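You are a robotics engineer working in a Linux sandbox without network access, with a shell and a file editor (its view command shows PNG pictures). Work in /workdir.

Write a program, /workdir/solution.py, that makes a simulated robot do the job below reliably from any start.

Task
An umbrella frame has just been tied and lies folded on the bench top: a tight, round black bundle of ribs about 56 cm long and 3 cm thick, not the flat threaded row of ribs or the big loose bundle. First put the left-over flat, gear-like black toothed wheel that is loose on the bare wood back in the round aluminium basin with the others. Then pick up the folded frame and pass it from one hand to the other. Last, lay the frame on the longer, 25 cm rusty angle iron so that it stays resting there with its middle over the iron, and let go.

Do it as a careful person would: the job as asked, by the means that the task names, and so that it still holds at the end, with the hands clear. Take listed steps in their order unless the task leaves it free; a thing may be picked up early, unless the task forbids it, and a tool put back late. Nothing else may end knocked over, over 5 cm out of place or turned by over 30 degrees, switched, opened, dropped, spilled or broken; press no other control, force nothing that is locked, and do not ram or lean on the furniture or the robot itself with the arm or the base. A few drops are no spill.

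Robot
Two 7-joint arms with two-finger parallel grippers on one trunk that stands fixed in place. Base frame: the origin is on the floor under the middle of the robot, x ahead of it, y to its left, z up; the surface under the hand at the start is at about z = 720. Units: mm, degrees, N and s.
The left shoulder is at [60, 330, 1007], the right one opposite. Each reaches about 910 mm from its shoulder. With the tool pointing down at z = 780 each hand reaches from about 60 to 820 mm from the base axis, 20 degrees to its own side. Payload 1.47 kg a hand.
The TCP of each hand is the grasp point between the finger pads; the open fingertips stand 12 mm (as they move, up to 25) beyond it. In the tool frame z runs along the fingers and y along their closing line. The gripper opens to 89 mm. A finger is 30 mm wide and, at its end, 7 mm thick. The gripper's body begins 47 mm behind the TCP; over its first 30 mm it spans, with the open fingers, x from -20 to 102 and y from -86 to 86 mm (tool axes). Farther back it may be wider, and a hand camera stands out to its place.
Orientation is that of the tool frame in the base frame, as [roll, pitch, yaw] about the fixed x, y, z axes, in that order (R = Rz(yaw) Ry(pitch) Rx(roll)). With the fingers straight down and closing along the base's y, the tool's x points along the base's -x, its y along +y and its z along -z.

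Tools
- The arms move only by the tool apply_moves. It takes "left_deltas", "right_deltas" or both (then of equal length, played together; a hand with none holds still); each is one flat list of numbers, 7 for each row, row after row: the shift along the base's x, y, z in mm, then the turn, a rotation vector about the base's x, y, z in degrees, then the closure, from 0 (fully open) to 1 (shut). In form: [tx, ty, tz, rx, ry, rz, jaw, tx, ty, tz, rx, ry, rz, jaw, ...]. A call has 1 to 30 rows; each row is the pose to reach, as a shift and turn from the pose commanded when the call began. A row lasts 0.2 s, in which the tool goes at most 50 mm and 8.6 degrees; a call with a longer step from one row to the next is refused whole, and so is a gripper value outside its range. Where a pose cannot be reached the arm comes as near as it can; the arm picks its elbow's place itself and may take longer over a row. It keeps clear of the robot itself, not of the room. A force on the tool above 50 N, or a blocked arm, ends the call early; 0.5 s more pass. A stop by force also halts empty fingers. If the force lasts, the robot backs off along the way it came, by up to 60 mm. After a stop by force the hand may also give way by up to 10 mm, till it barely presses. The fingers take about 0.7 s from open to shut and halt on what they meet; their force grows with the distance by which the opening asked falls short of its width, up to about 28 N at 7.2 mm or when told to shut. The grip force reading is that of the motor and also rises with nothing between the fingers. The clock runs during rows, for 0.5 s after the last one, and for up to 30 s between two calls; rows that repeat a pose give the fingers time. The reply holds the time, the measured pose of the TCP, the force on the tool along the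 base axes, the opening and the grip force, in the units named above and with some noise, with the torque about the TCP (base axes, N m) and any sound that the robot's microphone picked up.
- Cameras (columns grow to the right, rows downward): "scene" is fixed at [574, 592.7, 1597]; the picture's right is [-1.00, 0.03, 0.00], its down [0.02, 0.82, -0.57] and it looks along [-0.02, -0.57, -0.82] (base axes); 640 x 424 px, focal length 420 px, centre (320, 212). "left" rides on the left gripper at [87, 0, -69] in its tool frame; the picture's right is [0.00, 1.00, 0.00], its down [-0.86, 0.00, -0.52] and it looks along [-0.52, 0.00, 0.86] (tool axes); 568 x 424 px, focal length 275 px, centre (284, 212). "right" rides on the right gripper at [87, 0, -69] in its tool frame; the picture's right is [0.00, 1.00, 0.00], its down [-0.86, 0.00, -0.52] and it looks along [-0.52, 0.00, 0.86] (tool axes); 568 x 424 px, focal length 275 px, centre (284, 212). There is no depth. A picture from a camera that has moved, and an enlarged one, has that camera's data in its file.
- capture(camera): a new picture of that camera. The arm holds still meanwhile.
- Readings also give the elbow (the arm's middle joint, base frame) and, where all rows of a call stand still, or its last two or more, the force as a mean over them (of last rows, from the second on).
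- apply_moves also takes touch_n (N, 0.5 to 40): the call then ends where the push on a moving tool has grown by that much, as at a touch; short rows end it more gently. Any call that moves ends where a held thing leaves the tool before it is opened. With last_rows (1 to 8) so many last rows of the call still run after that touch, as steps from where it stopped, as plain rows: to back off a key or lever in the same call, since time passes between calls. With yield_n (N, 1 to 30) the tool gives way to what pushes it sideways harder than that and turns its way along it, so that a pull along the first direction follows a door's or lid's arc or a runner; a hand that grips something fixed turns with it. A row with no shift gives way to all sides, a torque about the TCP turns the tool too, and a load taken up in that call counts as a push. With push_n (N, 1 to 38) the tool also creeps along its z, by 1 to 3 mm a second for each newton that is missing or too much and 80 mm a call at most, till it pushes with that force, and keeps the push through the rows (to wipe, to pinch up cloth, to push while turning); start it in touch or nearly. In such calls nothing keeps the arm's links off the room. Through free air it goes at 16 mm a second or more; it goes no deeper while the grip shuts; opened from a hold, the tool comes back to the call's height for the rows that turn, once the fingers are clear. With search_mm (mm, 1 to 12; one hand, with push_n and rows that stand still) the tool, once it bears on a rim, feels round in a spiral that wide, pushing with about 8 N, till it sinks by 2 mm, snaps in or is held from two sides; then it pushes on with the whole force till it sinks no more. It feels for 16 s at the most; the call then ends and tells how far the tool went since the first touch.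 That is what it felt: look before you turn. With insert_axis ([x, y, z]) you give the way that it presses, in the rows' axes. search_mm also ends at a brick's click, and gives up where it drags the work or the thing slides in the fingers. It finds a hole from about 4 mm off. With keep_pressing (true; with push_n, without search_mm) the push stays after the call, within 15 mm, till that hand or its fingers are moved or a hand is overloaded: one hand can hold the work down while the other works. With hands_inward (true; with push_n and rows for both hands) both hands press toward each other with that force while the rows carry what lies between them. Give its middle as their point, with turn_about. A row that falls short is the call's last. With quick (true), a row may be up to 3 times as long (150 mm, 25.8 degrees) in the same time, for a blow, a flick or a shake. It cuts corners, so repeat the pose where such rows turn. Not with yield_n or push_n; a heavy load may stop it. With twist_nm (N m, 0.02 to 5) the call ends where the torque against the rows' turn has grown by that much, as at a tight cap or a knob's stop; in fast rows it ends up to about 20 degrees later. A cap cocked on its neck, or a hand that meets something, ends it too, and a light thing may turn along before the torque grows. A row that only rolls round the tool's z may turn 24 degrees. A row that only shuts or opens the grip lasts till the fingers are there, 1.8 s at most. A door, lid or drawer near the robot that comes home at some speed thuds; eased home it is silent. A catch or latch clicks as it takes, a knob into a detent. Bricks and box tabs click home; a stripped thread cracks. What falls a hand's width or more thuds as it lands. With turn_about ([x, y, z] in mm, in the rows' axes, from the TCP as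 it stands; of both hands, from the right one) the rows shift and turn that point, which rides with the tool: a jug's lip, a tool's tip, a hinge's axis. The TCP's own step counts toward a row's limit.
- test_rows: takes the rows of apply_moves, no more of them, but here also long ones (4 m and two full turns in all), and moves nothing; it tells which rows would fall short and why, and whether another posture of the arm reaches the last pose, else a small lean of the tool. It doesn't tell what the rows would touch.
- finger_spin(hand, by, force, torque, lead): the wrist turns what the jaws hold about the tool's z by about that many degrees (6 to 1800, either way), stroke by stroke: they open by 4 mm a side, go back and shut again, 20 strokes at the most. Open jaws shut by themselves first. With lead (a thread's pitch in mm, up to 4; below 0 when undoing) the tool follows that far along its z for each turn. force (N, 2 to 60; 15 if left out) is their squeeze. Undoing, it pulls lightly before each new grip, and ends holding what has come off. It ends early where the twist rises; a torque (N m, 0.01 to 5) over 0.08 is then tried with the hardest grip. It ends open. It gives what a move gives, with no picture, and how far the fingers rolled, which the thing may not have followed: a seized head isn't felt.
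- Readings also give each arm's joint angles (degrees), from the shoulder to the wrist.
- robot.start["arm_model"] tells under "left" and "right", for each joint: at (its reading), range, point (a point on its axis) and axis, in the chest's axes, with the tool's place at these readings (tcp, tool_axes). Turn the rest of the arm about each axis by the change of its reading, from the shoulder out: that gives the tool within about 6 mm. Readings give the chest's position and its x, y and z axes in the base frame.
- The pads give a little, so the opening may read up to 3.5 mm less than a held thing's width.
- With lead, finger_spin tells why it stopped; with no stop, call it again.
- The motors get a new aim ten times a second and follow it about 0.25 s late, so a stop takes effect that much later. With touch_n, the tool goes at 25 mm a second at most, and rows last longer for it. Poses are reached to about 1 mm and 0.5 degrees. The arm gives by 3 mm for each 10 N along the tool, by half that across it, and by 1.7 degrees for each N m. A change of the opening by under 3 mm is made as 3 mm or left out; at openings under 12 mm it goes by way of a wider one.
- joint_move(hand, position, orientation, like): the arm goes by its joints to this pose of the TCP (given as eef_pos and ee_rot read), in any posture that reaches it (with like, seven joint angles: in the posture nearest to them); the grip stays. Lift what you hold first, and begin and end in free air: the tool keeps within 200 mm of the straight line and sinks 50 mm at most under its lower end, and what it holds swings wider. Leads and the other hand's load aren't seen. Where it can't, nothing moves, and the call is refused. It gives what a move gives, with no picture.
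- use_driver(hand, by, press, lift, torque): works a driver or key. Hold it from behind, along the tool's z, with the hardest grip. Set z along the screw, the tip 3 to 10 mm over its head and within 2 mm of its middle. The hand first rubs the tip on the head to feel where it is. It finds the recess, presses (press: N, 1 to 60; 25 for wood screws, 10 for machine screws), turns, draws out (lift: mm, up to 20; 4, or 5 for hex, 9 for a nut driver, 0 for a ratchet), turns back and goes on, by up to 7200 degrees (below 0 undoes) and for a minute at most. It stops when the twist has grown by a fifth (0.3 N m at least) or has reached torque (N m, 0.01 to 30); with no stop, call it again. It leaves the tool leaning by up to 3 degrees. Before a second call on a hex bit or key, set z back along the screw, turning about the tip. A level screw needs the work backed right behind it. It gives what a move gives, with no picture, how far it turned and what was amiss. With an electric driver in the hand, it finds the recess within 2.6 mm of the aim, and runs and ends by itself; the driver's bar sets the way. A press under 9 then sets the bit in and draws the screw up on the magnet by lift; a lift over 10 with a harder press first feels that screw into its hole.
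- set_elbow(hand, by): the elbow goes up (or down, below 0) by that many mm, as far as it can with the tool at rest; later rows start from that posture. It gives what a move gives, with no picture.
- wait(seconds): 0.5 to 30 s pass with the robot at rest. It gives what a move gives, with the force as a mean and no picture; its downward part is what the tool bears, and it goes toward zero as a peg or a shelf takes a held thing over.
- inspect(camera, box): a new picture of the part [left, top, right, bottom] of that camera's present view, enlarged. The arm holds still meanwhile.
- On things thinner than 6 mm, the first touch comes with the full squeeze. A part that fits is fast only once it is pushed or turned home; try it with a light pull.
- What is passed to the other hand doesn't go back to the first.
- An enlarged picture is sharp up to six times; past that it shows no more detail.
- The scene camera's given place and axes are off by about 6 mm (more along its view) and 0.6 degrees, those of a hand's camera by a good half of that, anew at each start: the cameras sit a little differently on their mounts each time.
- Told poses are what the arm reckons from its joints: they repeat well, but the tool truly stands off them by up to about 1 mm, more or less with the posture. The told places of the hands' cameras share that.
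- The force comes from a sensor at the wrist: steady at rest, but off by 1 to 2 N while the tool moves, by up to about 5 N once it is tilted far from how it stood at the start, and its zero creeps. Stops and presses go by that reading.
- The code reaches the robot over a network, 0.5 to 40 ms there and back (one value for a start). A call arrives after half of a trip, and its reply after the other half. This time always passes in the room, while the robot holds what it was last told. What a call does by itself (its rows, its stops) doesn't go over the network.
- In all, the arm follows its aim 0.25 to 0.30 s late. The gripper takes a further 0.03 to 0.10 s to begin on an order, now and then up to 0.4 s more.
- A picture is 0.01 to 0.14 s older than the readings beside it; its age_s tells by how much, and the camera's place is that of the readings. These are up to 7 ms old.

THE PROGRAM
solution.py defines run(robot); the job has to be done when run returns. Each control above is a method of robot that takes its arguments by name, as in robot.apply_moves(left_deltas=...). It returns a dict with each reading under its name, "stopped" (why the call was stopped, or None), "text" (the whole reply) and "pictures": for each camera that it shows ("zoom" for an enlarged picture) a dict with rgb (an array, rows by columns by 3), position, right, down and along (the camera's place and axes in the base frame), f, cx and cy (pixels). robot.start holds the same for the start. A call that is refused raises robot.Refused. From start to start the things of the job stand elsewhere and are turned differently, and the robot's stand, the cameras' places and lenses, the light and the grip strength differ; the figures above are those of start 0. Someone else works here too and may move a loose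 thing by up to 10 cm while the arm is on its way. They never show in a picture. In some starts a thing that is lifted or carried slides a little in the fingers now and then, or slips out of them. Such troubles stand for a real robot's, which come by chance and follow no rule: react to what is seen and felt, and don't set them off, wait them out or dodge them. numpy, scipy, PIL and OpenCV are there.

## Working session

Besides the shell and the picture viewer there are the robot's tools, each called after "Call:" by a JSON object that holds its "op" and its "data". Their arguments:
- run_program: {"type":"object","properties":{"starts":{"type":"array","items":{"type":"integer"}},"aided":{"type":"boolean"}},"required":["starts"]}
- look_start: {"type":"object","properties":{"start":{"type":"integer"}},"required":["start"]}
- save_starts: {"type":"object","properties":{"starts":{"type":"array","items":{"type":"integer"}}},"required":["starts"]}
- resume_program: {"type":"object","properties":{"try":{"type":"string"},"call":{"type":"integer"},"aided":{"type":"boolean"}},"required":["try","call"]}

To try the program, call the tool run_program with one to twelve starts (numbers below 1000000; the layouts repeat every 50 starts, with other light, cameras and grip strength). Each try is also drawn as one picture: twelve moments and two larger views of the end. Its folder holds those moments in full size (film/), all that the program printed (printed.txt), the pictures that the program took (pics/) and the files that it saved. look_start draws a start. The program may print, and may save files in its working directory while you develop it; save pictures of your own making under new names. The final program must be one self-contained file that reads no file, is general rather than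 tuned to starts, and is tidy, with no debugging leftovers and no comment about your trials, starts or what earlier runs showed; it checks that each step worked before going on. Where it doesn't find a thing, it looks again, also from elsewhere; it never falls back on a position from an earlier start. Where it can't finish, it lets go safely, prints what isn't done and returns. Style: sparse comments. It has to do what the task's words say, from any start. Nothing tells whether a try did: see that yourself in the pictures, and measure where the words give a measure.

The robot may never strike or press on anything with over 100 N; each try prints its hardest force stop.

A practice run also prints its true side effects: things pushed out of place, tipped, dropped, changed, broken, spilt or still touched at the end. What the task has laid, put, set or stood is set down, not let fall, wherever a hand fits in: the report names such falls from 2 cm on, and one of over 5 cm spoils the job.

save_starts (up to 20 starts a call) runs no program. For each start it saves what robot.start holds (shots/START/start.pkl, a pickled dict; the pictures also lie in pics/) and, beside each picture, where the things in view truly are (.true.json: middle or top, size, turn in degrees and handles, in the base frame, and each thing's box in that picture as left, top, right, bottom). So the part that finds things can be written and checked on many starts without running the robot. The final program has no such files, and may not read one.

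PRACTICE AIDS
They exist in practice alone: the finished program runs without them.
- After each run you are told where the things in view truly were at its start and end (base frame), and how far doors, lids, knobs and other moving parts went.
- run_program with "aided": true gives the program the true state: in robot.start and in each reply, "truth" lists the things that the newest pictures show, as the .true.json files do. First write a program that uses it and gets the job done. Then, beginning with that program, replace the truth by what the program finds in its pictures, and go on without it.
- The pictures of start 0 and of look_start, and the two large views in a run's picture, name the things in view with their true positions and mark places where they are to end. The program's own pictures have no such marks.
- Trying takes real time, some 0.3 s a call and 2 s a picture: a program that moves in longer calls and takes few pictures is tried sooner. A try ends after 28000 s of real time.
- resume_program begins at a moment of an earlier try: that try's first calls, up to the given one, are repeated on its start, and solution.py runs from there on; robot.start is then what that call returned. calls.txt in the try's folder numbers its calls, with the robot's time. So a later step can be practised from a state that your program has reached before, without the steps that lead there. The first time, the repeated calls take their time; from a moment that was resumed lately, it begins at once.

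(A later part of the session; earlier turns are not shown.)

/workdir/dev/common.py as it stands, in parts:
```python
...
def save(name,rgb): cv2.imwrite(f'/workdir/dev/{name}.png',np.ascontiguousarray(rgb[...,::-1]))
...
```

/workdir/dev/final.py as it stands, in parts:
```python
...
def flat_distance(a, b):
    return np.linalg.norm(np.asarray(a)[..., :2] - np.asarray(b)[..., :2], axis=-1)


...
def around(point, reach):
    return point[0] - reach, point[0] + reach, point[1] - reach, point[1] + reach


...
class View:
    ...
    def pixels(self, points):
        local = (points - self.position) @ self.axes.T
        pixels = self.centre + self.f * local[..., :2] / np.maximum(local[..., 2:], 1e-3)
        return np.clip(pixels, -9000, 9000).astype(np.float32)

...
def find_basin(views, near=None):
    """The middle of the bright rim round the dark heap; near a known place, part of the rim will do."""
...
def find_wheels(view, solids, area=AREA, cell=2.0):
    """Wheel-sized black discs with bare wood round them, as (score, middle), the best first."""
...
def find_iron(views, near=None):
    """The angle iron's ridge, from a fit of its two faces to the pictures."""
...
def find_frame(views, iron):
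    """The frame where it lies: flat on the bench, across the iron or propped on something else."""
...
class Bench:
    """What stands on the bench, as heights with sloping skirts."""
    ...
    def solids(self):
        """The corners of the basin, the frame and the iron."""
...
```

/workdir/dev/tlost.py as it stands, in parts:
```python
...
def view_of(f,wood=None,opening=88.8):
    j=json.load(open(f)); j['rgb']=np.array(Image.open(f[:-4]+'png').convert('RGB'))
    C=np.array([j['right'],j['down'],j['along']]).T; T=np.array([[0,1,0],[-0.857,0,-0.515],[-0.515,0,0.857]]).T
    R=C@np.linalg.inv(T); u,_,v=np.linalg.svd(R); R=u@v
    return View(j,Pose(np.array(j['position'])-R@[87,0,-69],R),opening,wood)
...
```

Call:
{"op": "run_program", "data": {"starts": [15,28,8,4,14,5], "aided": true}}

```text
start 15: the program ran to its end; ended at 139 s after 83 calls; force stops 0; side effects: none; picture: runs/042_start15/film.png
truly, at the start (base frame, mm): fallen notch middle [403.0, 189.0, 726.0], turned -51.0 degrees; aluminium basin middle [600.0, 298.0, 750.0], turned -90.0 degrees; folded umbrella frame middle [440.0, -120.0, 733.0], turned -90.0 degrees; angle iron rest middle [663.0, -308.0, 734.0], turned 155.0 degrees; threaded umbrella rib middle [337.0, 222.0, 722.0], turned 95.0 degrees; threaded umbrella rib middle [332.0, 221.0, 722.0], turned 95.0 degrees; threaded umbrella rib middle [327.0, 221.0, 722.0], turned 95.0 degrees; threaded umbrella rib middle [322.0, 221.0, 722.0], turned 95.0 degrees; threaded umbrella rib middle [318.0, 220.0, 722.0], turned 95.0 degrees; threaded umbrella rib middle [313.0, 220.0, 722.0], turned 95.0 degrees; threaded umbrella rib middle [308.0, 219.0, 722.0], turned 95.0 degrees; threaded umbrella rib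 middle [303.0, 219.0, 722.0], turned 95.0 degrees; yellow long-shanked nippers middle [425.0, 376.0, 725.0], turned -107.0 degrees; handle of the yellow long-shanked nippers middle [395.0, 381.0, 725.0], turned to 15.0 degrees (shut 0.0, open 15.0); stretcher middle [325.0, 365.0, 724.0], turned to -0.0 degrees (shut 0.0, open 165.0); stretcher middle [320.0, 365.0, 724.0], turned to -0.0 degrees (shut 0.0, open 165.0)
truly, at the end (base frame, mm): fallen notch middle [663.0, 350.0, 780.0], turned -46.0 degrees; aluminium basin middle [600.0, 298.0, 750.0], turned -90.0 degrees; folded umbrella frame middle [440.0, -120.0, 733.0], turned -90.0 degrees; angle iron rest middle [663.0, -308.0, 734.0], turned 155.0 degrees; threaded umbrella rib middle [337.0, 222.0, 722.0], turned 95.0 degrees; yellow long-shanked nippers middle [425.0, 376.0, 725.0], turned -107.0 degrees; threaded umbrella rib middle [332.0, 221.0, 722.0], turned 95.0 degrees; threaded umbrella rib middle [327.0, 221.0, 722.0], turned 95.0 degrees; threaded umbrella rib middle [322.0, 221.0, 722.0], turned 95.0 degrees; threaded umbrella rib middle [318.0, 220.0, 722.0], turned 95.0 degrees; threaded umbrella rib middle [313.0, 220.0, 722.0], turned 95.0 degrees; threaded umbrella rib middle [308.0, 219.0, 722.0], turned 95.0 degrees; threaded umbrella rib middle [303.0, 219.0, 722.0], turned 95.0 degrees; handle of the yellow long-shanked nippers middle [395.0, 381.0, 725.0], turned to 15.0 degrees (shut 0.0, open 15.0)
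truly, parts that move: handle of the yellow long-shanked nippers turns from 0 (shut) to 15 (open) degrees: 15 at the start, 15 to 15 on the way, 15 at the end; stretcher turns from 0 (shut) to 165 (open) degrees: -0 at the start, -0 to -0 on the way, -0 at the end; stretcher turns from 0 (shut) to 165 (open) degrees: -0 at the start, -0 to -0 on the way, -0 at the end; stretcher turns from 0 (shut) to 165 (open) degrees: -0 at the start, -0 to -0 on the way, -0 at the end; stretcher turns from 0 (shut) to 165 (open) degrees: -0 at the start, -0 to -0 on the way, -0 at the end; stretcher turns from 0 (shut) to 165 (open) degrees: -0 at the start, -0 to -0 on the way, -0 at the end
TUCKED want 168 got r 165 az -111 basin [ 0.  0. 30.]
wheel r 82 z 780
END across -76.1 along 281.6 z 733 skew 25 tilt 0 wheel r 82 z 780

start 28: the program ran to its end; ended at 96 s after 55 calls; force stops 0; side effects: none; picture: runs/042_start28/film.png
truly, at the start (base frame, mm): fallen notch middle [658.0, 42.0, 726.0], turned -39.0 degrees; aluminium basin middle [550.0, 248.0, 750.0], turned -90.0 degrees; folded umbrella frame middle [390.0, -170.0, 733.0], turned -90.0 degrees; angle iron rest middle [622.0, -192.0, 734.0], turned 149.0 degrees; yellow long-shanked nippers middle [375.0, 326.0, 725.0], turned -107.0 degrees; threaded umbrella rib middle [287.0, 172.0, 722.0], turned 95.0 degrees; threaded umbrella rib middle [282.0, 171.0, 722.0], turned 95.0 degrees; threaded umbrella rib middle [277.0, 171.0, 722.0], turned 95.0 degrees; threaded umbrella rib middle [272.0, 171.0, 722.0], turned 95.0 degrees; threaded umbrella rib middle [268.0, 170.0, 722.0], turned 95.0 degrees; handle of the yellow long-shanked nippers middle [345.0, 331.0, 725.0], turned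 to 15.0 degrees (shut 0.0, open 15.0); threaded umbrella rib middle [263.0, 170.0, 722.0], turned 95.0 degrees; threaded umbrella rib middle [258.0, 169.0, 722.0], turned 95.0 degrees; threaded umbrella rib middle [253.0, 169.0, 722.0], turned 95.0 degrees; stretcher middle [275.0, 315.0, 724.0], turned to -0.0 degrees (shut 0.0, open 165.0); stretcher middle [270.0, 315.0, 724.0], turned to -0.0 degrees (shut 0.0, open 165.0)
truly, at the end (base frame, mm): fallen notch middle [516.0, 117.0, 726.0], turned -37.0 degrees; aluminium basin middle [550.0, 248.0, 750.0], turned -90.0 degrees; folded umbrella frame middle [390.0, -170.0, 733.0], turned -90.0 degrees; angle iron rest middle [622.0, -192.0, 734.0], turned 149.0 degrees; yellow long-shanked nippers middle [375.0, 326.0, 725.0], turned -107.0 degrees; handle of the yellow long-shanked nippers middle [345.0, 331.0, 725.0], turned to 15.0 degrees (shut 0.0, open 15.0); stretcher middle [275.0, 315.0, 724.0], turned to -0.0 degrees (shut 0.0, open 165.0); clear rivet box middle [374.0, 464.0, 732.0], turned -98.0 degrees; stretcher middle [270.0, 315.0, 724.0], turned to -0.0 degrees (shut 0.0, open 165.0); stretcher middle [265.0, 315.0, 724.0], turned to -0.0 degrees (shut 0.0, open 165.0); stretcher middle [260.0, 314.0, 724.0], turned to -0.0 degrees (shut 0.0, open 165.0); stretcher middle [255.0, 314.0, 724.0], turned to -0.0 degrees (shut 0.0, open 165.0); stretcher middle [250.0, 313.0, 724.0], turned to -0.0 degrees (shut 0.0, open 165.0); stretcher middle [246.0, 313.0, 724.0], turned to -0.0 degrees (shut 0.0, open 165.0); stretcher middle [241.0, 313.0, 724.0], turned to -0.0 degrees (shut 0.0, open 165.0); threaded umbrella rib middle [287.0, 172.0, 722.0], turned 95.0 degrees
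truly, parts that move: handle of the yellow long-shanked nippers turns from 0 (shut) to 15 (open) degrees: 15 at the start, 15 to 15 on the way, 15 at the end; stretcher turns from 0 (shut) to 165 (open) degrees: -0 at the start, -0 to -0 on the way, -0 at the end; stretcher turns from 0 (shut) to 165 (open) degrees: -0 at the start, -0 to -0 on the way, -0 at the end; stretcher turns from 0 (shut) to 165 (open) degrees: -0 at the start, -0 to -0 on the way, -0 at the end; parts scale tare button slides from 0 (shut) to 2 (open) mm: -0 at the start, -0 to -0 on the way, -0 at the end; stretcher turns from 0 (shut) to 165 (open) degrees: -0 at the start, -0 to -0 on the way, -0 at the end; stretcher turns from 0 (shut) to 165 (open) degrees: -0 at the start, -0 to -0 on the way, -0 at the end; stretcher turns from 0 (shut) to 165 (open) degrees: -0 at the start, -0 to -0 on the way, -0 at the end
TUCKED want 136 got r 135 az -105 basin [ 0.  0. 30.]
wheel r 135 z 726
Stopped (no loose wheel or no basin in sight): the wheel is not in the basin; the frame is not passed over; the frame is not on the iron.
END across 100.6 along 210.2 z 733 skew 31 tilt 0 wheel r 135 z 726

start 8: the program ran to its end; ended at 351 s after 187 calls; force stops 0; side effects: none; picture: runs/042_start8/film.png
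truly, at the start (base frame, mm): fallen notch middle [822.0, 105.0, 726.0], turned -81.0 degrees; aluminium basin middle [650.0, 298.0, 750.0], turned -90.0 degrees; folded umbrella frame middle [490.0, -120.0, 733.0], turned -90.0 degrees; angle iron rest middle [642.0, -208.0, 734.0], turned 36.0 degrees; threaded umbrella rib middle [387.0, 222.0, 722.0], turned 95.0 degrees; threaded umbrella rib middle [382.0, 221.0, 722.0], turned 95.0 degrees; threaded umbrella rib middle [377.0, 221.0, 722.0], turned 95.0 degrees; threaded umbrella rib middle [372.0, 221.0, 722.0], turned 95.0 degrees; threaded umbrella rib middle [368.0, 220.0, 722.0], turned 95.0 degrees; threaded umbrella rib middle [363.0, 220.0, 722.0], turned 95.0 degrees; threaded umbrella rib middle [358.0, 219.0, 722.0], turned 95.0 degrees; threaded umbrella rib middle [353.0, 219.0, 722.0], turned 95.0 degrees; stretcher middle [375.0, 365.0, 724.0], turned to -0.0 degrees (shut 0.0, open 165.0); yellow long-shanked nippers middle [475.0, 376.0, 725.0], turned -107.0 degrees; stretcher middle [370.0, 365.0, 724.0], turned to -0.0 degrees (shut 0.0, open 165.0); stretcher middle [365.0, 365.0, 724.0], turned to -0.0 degrees (shut 0.0, open 165.0)
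truly, at the end (base frame, mm): fallen notch middle [613.0, 167.0, 726.0], turned 33.0 degrees; aluminium basin middle [650.0, 298.0, 750.0], turned -90.0 degrees; folded umbrella frame middle [490.0, -120.0, 733.0], turned -90.0 degrees; angle iron rest middle [642.0, -208.0, 734.0], turned 36.0 degrees; threaded umbrella rib middle [387.0, 222.0, 722.0], turned 95.0 degrees; threaded umbrella rib middle [382.0, 221.0, 722.0], turned 95.0 degrees; threaded umbrella rib middle [377.0, 221.0, 722.0], turned 95.0 degrees; threaded umbrella rib middle [372.0, 221.0, 722.0], turned 95.0 degrees; threaded umbrella rib middle [368.0, 220.0, 722.0], turned 95.0 degrees; threaded umbrella rib middle [363.0, 220.0, 722.0], turned 95.0 degrees; threaded umbrella rib middle [358.0, 219.0, 722.0], turned 95.0 degrees; threaded umbrella rib middle [353.0, 219.0, 722.0], turned 95.0 degrees
truly, parts that move: stretcher turns from 0 (shut) to 165 (open) degrees: -0 at the start, -0 to -0 on the way, -0 at the end; stretcher turns from 0 (shut) to 165 (open) degrees: -0 at the start, -0 to -0 on the way, -0 at the end; stretcher turns from 0 (shut) to 165 (open) degrees: -0 at the start, -0 to -0 on the way, -0 at the end; handle of the yellow long-shanked nippers turns from 0 (shut) to 15 (open) degrees: 15 at the start, 15 to 15 on the way, 15 at the end
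TUCKED want 155 got r 155 az -110 basin [ 0.  0. 30.]
wheel r 136 z 726
Stopped (the wheel could not be moved): the wheel is not in the basin; the frame is not passed over; the frame is not on the iron.
END across 160.5 along -71.2 z 733 skew -36 tilt 0 wheel r 136 z 726

start 4: the program ran to its end; ended at 90 s after 55 calls; force stops 0; side effects: none; picture: runs/042_start4/film.png
truly, at the start (base frame, mm): fallen notch middle [587.0, -14.0, 726.0], turned 177.0 degrees; aluminium basin middle [600.0, 248.0, 750.0], turned -90.0 degrees; folded umbrella frame middle [440.0, -170.0, 733.0], turned -90.0 degrees; angle iron rest middle [662.0, -274.0, 734.0], turned 160.0 degrees; threaded umbrella rib middle [337.0, 172.0, 722.0], turned 95.0 degrees; threaded umbrella rib middle [332.0, 171.0, 722.0], turned 95.0 degrees; threaded umbrella rib middle [327.0, 171.0, 722.0], turned 95.0 degrees; threaded umbrella rib middle [322.0, 171.0, 722.0], turned 95.0 degrees; threaded umbrella rib middle [318.0, 170.0, 722.0], turned 95.0 degrees; threaded umbrella rib middle [313.0, 170.0, 722.0], turned 95.0 degrees; threaded umbrella rib middle [308.0, 169.0, 722.0], turned 95.0 degrees; threaded umbrella rib middle [303.0, 169.0, 722.0], turned 95.0 degrees; stretcher middle [325.0, 315.0, 724.0], turned to -0.0 degrees (shut 0.0, open 165.0); stretcher middle [320.0, 315.0, 724.0], turned to -0.0 degrees (shut 0.0, open 165.0); yellow long-shanked nippers middle [425.0, 326.0, 725.0], turned -107.0 degrees; stretcher middle [315.0, 315.0, 724.0], turned to -0.0 degrees (shut 0.0, open 165.0)
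truly, at the end (base frame, mm): fallen notch middle [564.0, 119.0, 726.0], turned 176.0 degrees; aluminium basin middle [601.0, 250.0, 750.0], turned -90.0 degrees; folded umbrella frame middle [440.0, -170.0, 733.0], turned -90.0 degrees; angle iron rest middle [662.0, -274.0, 734.0], turned 160.0 degrees; handle of the yellow long-shanked nippers middle [395.0, 331.0, 725.0], turned to 15.0 degrees (shut 0.0, open 15.0); yellow long-shanked nippers middle [425.0, 326.0, 725.0], turned -107.0 degrees; stretcher middle [325.0, 315.0, 724.0], turned to -0.0 degrees (shut 0.0, open 165.0); stretcher middle [320.0, 315.0, 724.0], turned to -0.0 degrees (shut 0.0, open 165.0); stretcher middle [315.0, 315.0, 724.0], turned to -0.0 degrees (shut 0.0, open 165.0); stretcher middle [310.0, 314.0, 724.0], turned to -0.0 degrees (shut 0.0, open 165.0); stretcher middle [305.0, 314.0, 724.0], turned to -0.0 degrees (shut 0.0, open 165.0); stretcher middle [300.0, 313.0, 724.0], turned to -0.0 degrees (shut 0.0, open 165.0); stretcher middle [296.0, 313.0, 724.0], turned to -0.0 degrees (shut 0.0, open 165.0); stretcher middle [291.0, 313.0, 724.0], turned to -0.0 degrees (shut 0.0, open 165.0); clear rivet box middle [424.0, 464.0, 732.0], turned -98.0 degrees; threaded umbrella rib middle [337.0, 172.0, 722.0], turned 95.0 degrees
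truly, parts that move: stretcher turns from 0 (shut) to 165 (open) degrees: -0 at the start, -0 to -0 on the way, -0 at the end; stretcher turns from 0 (shut) to 165 (open) degrees: -0 at the start, -0 to -0 on the way, -0 at the end; stretcher turns from 0 (shut) to 165 (open) degrees: -0 at the start, -0 to -0 on the way, -0 at the end; stretcher turns from 0 (shut) to 165 (open) degrees: -0 at the start, -0 to -0 on the way, -0 at the end; handle of the yellow long-shanked nippers turns from 0 (shut) to 15 (open) degrees: 15 at the start, 15 to 15 on the way, 15 at the end; parts scale tare button slides from 0 (shut) to 2 (open) mm: -0 at the start, -0 to -0 on the way, -0 at the end; stretcher turns from 0 (shut) to 165 (open) degrees: -0 at the start, -0 to -0 on the way, -0 at the end; stretcher turns from 0 (shut) to 165 (open) degrees: -0 at the start, -0 to -0 on the way, -0 at the end
TUCKED want 136 got r 134 az -106 basin [ 1.  2. 30.]
wheel r 136 z 726
Stopped (no loose wheel or no basin in sight): the wheel is not in the basin; the frame is not passed over; the frame is not on the iron.
END across -21.8 along 244.2 z 733 skew 20 tilt 0 wheel r 136 z 726

start 14: the program ran to its end; ended at 23 s after 14 calls; force stops 0; side effects: none; picture: runs/042_start14/film.png
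truly, at the start (base frame, mm): fallen notch middle [784.0, -40.0, 726.0], turned 144.0 degrees; aluminium basin middle [650.0, 198.0, 750.0], turned -90.0 degrees; folded umbrella frame middle [490.0, -220.0, 733.0], turned -90.0 degrees; angle iron rest middle [660.0, -165.0, 734.0], turned -24.0 degrees; threaded umbrella rib middle [387.0, 122.0, 722.0], turned 95.0 degrees; threaded umbrella rib middle [382.0, 121.0, 722.0], turned 95.0 degrees; threaded umbrella rib middle [377.0, 121.0, 722.0], turned 95.0 degrees; threaded umbrella rib middle [372.0, 121.0, 722.0], turned 95.0 degrees; threaded umbrella rib middle [368.0, 120.0, 722.0], turned 95.0 degrees; threaded umbrella rib middle [363.0, 120.0, 722.0], turned 95.0 degrees; threaded umbrella rib middle [358.0, 119.0, 722.0], turned 95.0 degrees; threaded umbrella rib middle [353.0, 119.0, 722.0], turned 95.0 degrees; yellow long-shanked nippers middle [475.0, 276.0, 725.0], turned -107.0 degrees; handle of the yellow long-shanked nippers middle [445.0, 281.0, 725.0], turned to 15.0 degrees (shut 0.0, open 15.0); stretcher middle [375.0, 265.0, 724.0], turned to -0.0 degrees (shut 0.0, open 165.0); stretcher middle [370.0, 265.0, 724.0], turned to -0.0 degrees (shut 0.0, open 165.0)
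truly, at the end (base frame, mm): fallen notch middle [790.0, -139.0, 726.0], turned 140.0 degrees; aluminium basin middle [650.0, 198.0, 750.0], turned -90.0 degrees; folded umbrella frame middle [490.0, -220.0, 733.0], turned -90.0 degrees; angle iron rest middle [660.0, -165.0, 734.0], turned -24.0 degrees; clear rivet box middle [474.0, 414.0, 732.0], turned -98.0 degrees; microfibre cloth middle [982.0, -332.0, 723.0], its own corners [[883.0, -229.0, 725.0], [878.0, -426.0, 723.0], [1076.0, -432.0, 723.0], [1081.0, -235.0, 724.0]], 100% lying open; stretcher middle [341.0, 263.0, 724.0], turned to -0.0 degrees (shut 0.0, open 165.0); stretcher middle [346.0, 263.0, 724.0], turned to -0.0 degrees (shut 0.0, open 165.0); stretcher middle [350.0, 263.0, 724.0], turned to -0.0 degrees (shut 0.0, open 165.0); stretcher middle [355.0, 264.0, 724.0], turned to -0.0 degrees (shut 0.0, open 165.0); stretcher middle [360.0, 264.0, 724.0], turned to -0.0 degrees (shut 0.0, open 165.0); stretcher middle [365.0, 265.0, 724.0], turned to -0.0 degrees (shut 0.0, open 165.0); stretcher middle [370.0, 265.0, 724.0], turned to -0.0 degrees (shut 0.0, open 165.0); stretcher middle [375.0, 265.0, 724.0], turned to -0.0 degrees (shut 0.0, open 165.0); handle of the yellow long-shanked nippers middle [445.0, 281.0, 725.0], turned to 15.0 degrees (shut 0.0, open 15.0); orange tin middle [610.0, 580.0, 746.0], turned -76.0 degrees
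truly, parts that move: handle of the yellow long-shanked nippers turns from 0 (shut) to 15 (open) degrees: 15 at the start, 15 to 15 on the way, 15 at the end; stretcher turns from 0 (shut) to 165 (open) degrees: -0 at the start, -0 to -0 on the way, -0 at the end; stretcher turns from 0 (shut) to 165 (open) degrees: -0 at the start, -0 to -0 on the way, -0 at the end; stretcher turns from 0 (shut) to 165 (open) degrees: -0 at the start, -0 to -0 on the way, -0 at the end; stretcher turns from 0 (shut) to 165 (open) degrees: -0 at the start, -0 to -0 on the way, -0 at the end; stretcher turns from 0 (shut) to 165 (open) degrees: -0 at the start, -0 to -0 on the way, -0 at the end; stretcher turns from 0 (shut) to 165 (open) degrees: -0 at the start, -0 to -0 on the way, -0 at the end; stretcher turns from 0 (shut) to 165 (open) degrees: -0 at the start, -0 to -0 on the way, -0 at the end
Stopped ('NoneType' object has no attribute 'middle'): the wheel is not in the basin; the frame is not passed over; the frame is not on the iron.
END across -119.4 along -132.9 z 733 skew 24 tilt 0 wheel r 365 z 726

start 5: the program ran to its end; ended at 128 s after 83 calls; force stops 0; side effects: none; picture: runs/042_start5/film.png
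truly, at the start (base frame, mm): fallen notch middle [397.0, 40.0, 726.0], turned -94.0 degrees; aluminium basin middle [600.0, 248.0, 750.0], turned -90.0 degrees; folded umbrella frame middle [440.0, -170.0, 733.0], turned -90.0 degrees; angle iron rest middle [525.0, -173.0, 734.0], turned -86.0 degrees; yellow long-shanked nippers middle [425.0, 326.0, 725.0], turned -107.0 degrees; threaded umbrella rib middle [337.0, 172.0, 722.0], turned 95.0 degrees; threaded umbrella rib middle [332.0, 172.0, 722.0], turned 95.0 degrees; threaded umbrella rib middle [327.0, 171.0, 722.0], turned 95.0 degrees; threaded umbrella rib middle [322.0, 171.0, 722.0], turned 95.0 degrees; threaded umbrella rib middle [317.0, 170.0, 722.0], turned 95.0 degrees; handle of the yellow long-shanked nippers middle [394.0, 331.0, 725.0], turned to 15.0 degrees (shut 0.0, open 15.0); threaded umbrella rib middle [313.0, 170.0, 722.0], turned 95.0 degrees; threaded umbrella rib middle [308.0, 169.0, 722.0], turned 95.0 degrees; threaded umbrella rib middle [303.0, 169.0, 722.0], turned 95.0 degrees; stretcher middle [325.0, 316.0, 724.0], turned to -0.0 degrees (shut 0.0, open 165.0); stretcher middle [320.0, 315.0, 724.0], turned to -0.0 degrees (shut 0.0, open 165.0)
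truly, at the end (base frame, mm): fallen notch middle [560.0, 312.0, 780.0], turned -97.0 degrees; aluminium basin middle [600.0, 248.0, 750.0], turned -90.0 degrees; folded umbrella frame middle [440.0, -170.0, 733.0], turned -90.0 degrees; angle iron rest middle [525.0, -173.0, 734.0], turned -86.0 degrees; yellow long-shanked nippers middle [425.0, 326.0, 725.0], turned -107.0 degrees; threaded umbrella rib middle [337.0, 172.0, 722.0], turned 95.0 degrees; threaded umbrella rib middle [332.0, 172.0, 722.0], turned 95.0 degrees; handle of the yellow long-shanked nippers middle [394.0, 331.0, 725.0], turned to 15.0 degrees (shut 0.0, open 15.0); threaded umbrella rib middle [327.0, 171.0, 722.0], turned 95.0 degrees; threaded umbrella rib middle [322.0, 171.0, 722.0], turned 95.0 degrees; threaded umbrella rib middle [317.0, 170.0, 722.0], turned 95.0 degrees; threaded umbrella rib middle [313.0, 170.0, 722.0], turned 95.0 degrees; threaded umbrella rib middle [308.0, 169.0, 722.0], turned 95.0 degrees; threaded umbrella rib middle [303.0, 169.0, 722.0], turned 95.0 degrees
truly, parts that move: handle of the yellow long-shanked nippers turns from 0 (shut) to 15 (open) degrees: 15 at the start, 15 to 15 on the way, 15 at the end; stretcher turns from 0 (shut) to 165 (open) degrees: -0 at the start, -0 to -0 on the way, -0 at the end; stretcher turns from 0 (shut) to 165 (open) degrees: -0 at the start, -0 to -0 on the way, -0 at the end; stretcher turns from 0 (shut) to 165 (open) degrees: -0 at the start, -0 to -0 on the way, -0 at the end; stretcher turns from 0 (shut) to 165 (open) degrees: -0 at the start, -0 to -0 on the way, -0 at the end; spare end of the tie wire of the set turns from -130 (shut) to 130 (open) degrees: 0 at the start, 0 to 0 on the way, 0 at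 the end; tie wire of the set turns from -130 (shut) to 130 (open) degrees: -0 at the start, -0 to -0 on the way, -0 at the end; tie wire of the set turns from -130 (shut) to 130 (open) degrees: -0 at the start, -0 to -0 on the way, -0 at the end
TUCKED want 168 got r 168 az -115 basin [ 0.  0. 30.]
wheel r 75 z 780
END across -84.6 along -8.9 z 733 skew 86 tilt 0 wheel r 75 z 780
```

```bash
cd /workdir; sed -n '/TUCKED/,$p' runs/042_start8/log.txt | head -36 | cut -c1-190; echo; sed -n '/TUCKED/,$p' runs/042_start28/log.txt | cut -c1-200; grep -B8 TUCKED runs/042_start4/log.txt | cut -c1-200; cat runs/042_start14/log.txt | head -8 | cut -c1-200
```

```text
TUCKED want 155 got r 155 az -110 basin [ 0.  0. 30.]
#43 t69 survey (fn) -> True (wheel [599.2 147.9 726.5] basin [648. 292. 780.] frame Rod([ 493.6 -121.8  732.3] y90.2 e0.0) iron Rod([ 645.9 -206.7  748. ] y35.8 e0.0) front 304.00)
#44 t76 choose (left) -> (8.00 Pose([595.  135.5 749. ] [180. -50.  71.]) [-22.4 -66.3  -0. ]) 
#46 t84 hover (left Pose([572.6  69.2 794. ] [180. -50.  71.]) 46.00) -> True [ 44.  49.  -2.  81. -44.  79. 135.]
#47 t84 sight_wheel (left) -> True (([594.9, 151. , 726.5]), [598.0, 152.0, 726.0])
#51 t93 set_fingers (left 0) -> None 22.9
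   #52 stop stopped in row 5 (left hand): the held thing left the tool; the commanded pose is now the measured one [580.6, 109.2, 749.4] [321.2, -519.6, 1049.9] 0.0 88.7
#53 t96 set_fingers (left 46.00) -> None 46.1
#54 t97 draw_out (left Pose([590.7 138.6 749. ] [180. -50.  71.]) [-22.4 -66.3  -0. ]) -> None 
#54 t97 choose (left) -> (8.00 Pose([590.3 138.8 749. ] [180. -50.  69.]) [-24.7 -65.5  -0. ]) 
#55 t98 hover (left Pose([565.7  73.3 794. ] [180. -50.  69.]) 46.00) -> True [ 46.  47.  -3.  86. -45.  77. 135.]
#56 t98 sight_wheel (left) -> True (([608.5, 162.9, 726.5]), [613.0, 167.0, 726.0])
#56 t98 choose (left) -> (8.00 Pose([604.6 150.4 749. ] [180. -50.  73.]) [-20.5 -66.9  -0. ]) 
#57 t100 hover (left Pose([584.1  83.4 794. ] [180. -50.  73.]) 46.00) -> True [ 44.  50.  -4.  80. -42.  78. 134.]
#60 t102 sight_wheel (left) -> False (([608.5, 162.9, 726.5]), [613.0, 167.0, 726.0])
#60 t102 take_wheel (left) -> False 
#62 t109 set_fingers (left 89) -> None 88.7
#73 t123 survey (fn) -> True (wheel [612.3 160.5 726.5] basin [648. 292. 780.] frame Rod([ 493.1 -122.6  732.3] y90.2 e-0.0) iron Rod([ 643.9 -207.9  748. ] y35.7 e0.0) front 304.00)
#74 t130 choose (left) -> (8.00 Pose([608.9 147.9 749. ] [180. -50.  75.]) [-18.3 -67.6  -0. ]) 
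#76 t138 hover (left Pose([590.5  80.3 794. ] [180. -50.  75.]) 46.00) -> True [ 41.  53.   0.  75. -44.  83. 134.]
#79 t140 sight_wheel (left) -> False (([612.3, 160.5, 726.5]), [613.0, 167.0, 726.0])
#79 t140 take_wheel (left) -> False 
#81 t147 set_fingers (left 89) -> None 88.4
#92 t161 survey (fn) -> True (wheel [611.7 160.5 726.5] basin [648. 292. 780.] frame Rod([ 493.3 -122.1  732.2] y90.3 e-0.0) iron Rod([ 643.3 -208.4  748. ] y35.6 e0.0) front 304.00)
#93 t169 choose (left) -> (8.00 Pose([608.3 147.9 749. ] [180. -50.  75.]) [-18.6 -67.5  -0. ]) 
#95 t177 hover (left Pose([589.6  80.4 794. ] [180. -50.  75.]) 46.00) -> True [ 42.  53.  -1.  75. -43.  82. 134.]
#98 t178 sight_wheel (left) -> False (([611.7, 160.5, 726.5]), [613.0, 167.0, 726.0])
#98 t178 take_wheel (left) -> False 
#100 t186 set_fingers (left 89) -> None 88.7
#111 t199 survey (fn) -> True (wheel [611.7 160.5 726.5] basin [648. 292. 780.] frame Rod([ 493.3 -122.5  732.1] y90.2 e0.0) iron Rod([ 643.6 -208.4  748. ] y35.6 e0.0) front 304.00)
#112 t206 choose (left) -> (8.00 Pose([608.2 147.9 749. ] [180. -50.  75.]) [-18.6 -67.5  -0. ]) 
#114 t214 hover (left Pose([589.5  80.4 794. ] [180. -50.  75.]) 46.00) -> True [ 43.  52.  -2.  76. -43.  82. 134.]
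#117 t215 sight_wheel (left) -> False (([611.7, 160.5, 726.5]), [613.0, 167.0, 726.0])
#117 t215 take_wheel (left) -> False 
#119 t223 set_fingers (left 89) -> None 88.4
#130 t237 survey (fn) -> True (wheel [612.1 160.  726.5] basin [648. 292. 780.] frame Rod([ 493.1 -122.1  732.1] y90.2 e0.0) iron Rod([ 643.3 -208.2  748. ] y35.6 e0.0) front 304.00)

TUCKED want 136 got r 135 az -105 basin [ 0.  0. 30.]
#55 t96 survey (fn) -> False (wheel None basin [548. 252. 780.] frame Rod([ 391.3 -165.7  732.8] y90.4 e-0.0) iron Rod([ 622.7 -188.2  748. ] y148.7 e0.0) front 212.00)
END across 100.6 along 210.2 z 733 skew 31 tilt 0 wheel r 135 z 726
#15 t19 set_fingers (left 0) -> None 23.9
#16 t20 take_wheel (left) -> True 
   #18 stop touch [544.1, 41.2, 746.3] [319.9, -520.0, 1049.7] 23.6 88.7
#19 t27 set_fingers (left 34) -> None 33.6
#22 t30 release (left) -> True [ -51.6 -207.2  797.8]
#29 t43 set_fingers (left 0) -> None 23.6
#31 t49 set_fingers (left 46) -> None 45.6
#33 t52 set_fingers (left 0) -> None 0.0
TUCKED want 136 got r 134 az -106 basin [ 1.  2. 30.]
#8 t8 survey (fn) -> True (wheel [786.3 -45.2 726.5] basin [648. 192. 780.] frame Rod([ 492.6 -223.3  732.1] y90.1 e0.0) iron Rod([ 661.3 -167.   748. ] y156.5 e0.0) front 304.00)
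#9 t15 choose (right) -> (4.07 Pose([785.2 -45.9 750.3] [180. -23.  30.]) None) 
#11 t21 hover (right Pose([785.2 -45.9 795.3] [180. -23.  30.]) 46.00) -> True [ 21.  60.  -0.  61.   6.  36. -14.]
#14 t23 sight_wheel (right) -> False (([786.3, -45.2, 726.5]), [790.0, -139.0, 726.0])
#14 t23 take_wheel (right) -> False 
END across -119.4 along -132.9 z 733 skew 24 tilt 0 wheel r 365 z 726
```

```bash
cd /workdir/dev; cat > t42.py <<'E'
exec(open('tlost.py').read().split("if __name__")[0])
np.set_printoptions(precision=1,suppress=True)
def load(run):
    d='../runs/%s/pics/'%run
    fs=sorted(f for f in glob.glob(d+'*.json') if not f.split('/')[-1].startswith('000') and 'true' not in f)
    wood={h:view_of([f for f in fs if h in f][0]).wood for h in ('left','right')}
    def V(f,op=88.8): return view_of(f,wood['left' if 'left' in f else 'right'],op)
    return fs,V
def crop(f,v,w,half=45,k=4):
    im=Image.open(f[:-4]+'png').convert('RGB'); p=v.pixels(np.array([w],float))[0]
    return im.crop((int(p[0]-half),int(p[1]-half),int(p[0]+half),int(p[1]+half))).resize((2*half*k,2*half*k),Image.BICUBIC)
if __name__=='__main__':
    ims=[]
    for run,w,sel in (('042_start8',(613,167,726.5),None),('042_start28',(516,117,726.5),None)):
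        fs,V=load(run); views=[V(f) for f in fs[:4]]
        b=Bench(); b.basin=find_basin(views); b.iron=find_iron(views); b.frame=find_frame(views,b.iron)
        use=fs[13:24] if '8' ==run[-1] and '28' not in run else fs[-9:]
        for f in use:
            v=V(f,46 if V(f).position[2]<1050 else 88.8); p=v.pixels(np.array([w],float))[0]
            if not(0<p[0]<568 and 0<p[1]<424): continue
            s=find_wheels(v,b.solids(),around(w,60),1.0 if v.position[2]<1050 else 2.0)
            print(len(ims),f[-14:],v.position,'out',round(flat_distance(v.position,b.basin)),p,[(round(a,2),m-w) for a,m in s])
            ims.append(crop(f,v,w,45,3))
    W=Image.new('RGB',(270*6,270*((len(ims)+5)//6)))
    for i,im in enumerate(ims): W.paste(im,(270*(i%6),270*(i//6)))
    W.save('v37.png')
E
python3 t42.py
```

```text
0 /072_left.json [585.4  86.4 903.6] out 215 [287.6 177.2] []
1 /074_left.json [ 585.3   86.3 1015. ] out 215 [286.2 221.5] []
2 /079_left.json [ 273.7   79.9 1168.8] out 430 [327.2 242.2] []
3 /084_left.json [ 503.8  147.3 1119.7] out 204 [295.3 135.3] []
4 /089_left.json [ 435.   -29.4 1119.6] out 386 [408.5 179.9] [(0.8, array([-1., -7.,  0.]))]
5 /096_left.json [591.7  81.8 905. ] out 218 [281.1 176. ] []
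6 /098_left.json [ 591.9   82.8 1015.3] out 217 [282.1 221. ] []
7 /103_left.json [ 273.8   79.9 1168.9] out 430 [327.6 242. ] []
8 /047_left.json [496.2  37.8 904.5] out 220 [283. 183.] []
9 /052_left.json [ 273.8   79.4 1169. ] out 324 [303.5 199.7] []
10 /057_left.json [ 502.9  147.4 1119.3] out 114 [258.2  56.7] []
11 /062_left.json [ 434.2  -28.8 1118.7] out 303 [390.7 114.9] []
12 /067_left.json [ 319.6  299.1 1168.7] out 233 [134.  133.5] []
13 068_right.json [ 313.8 -110.4 1170.3] out 431 [413.7 178.1] [(0.34, array([-1. , -4.5, -0. ]))]
```

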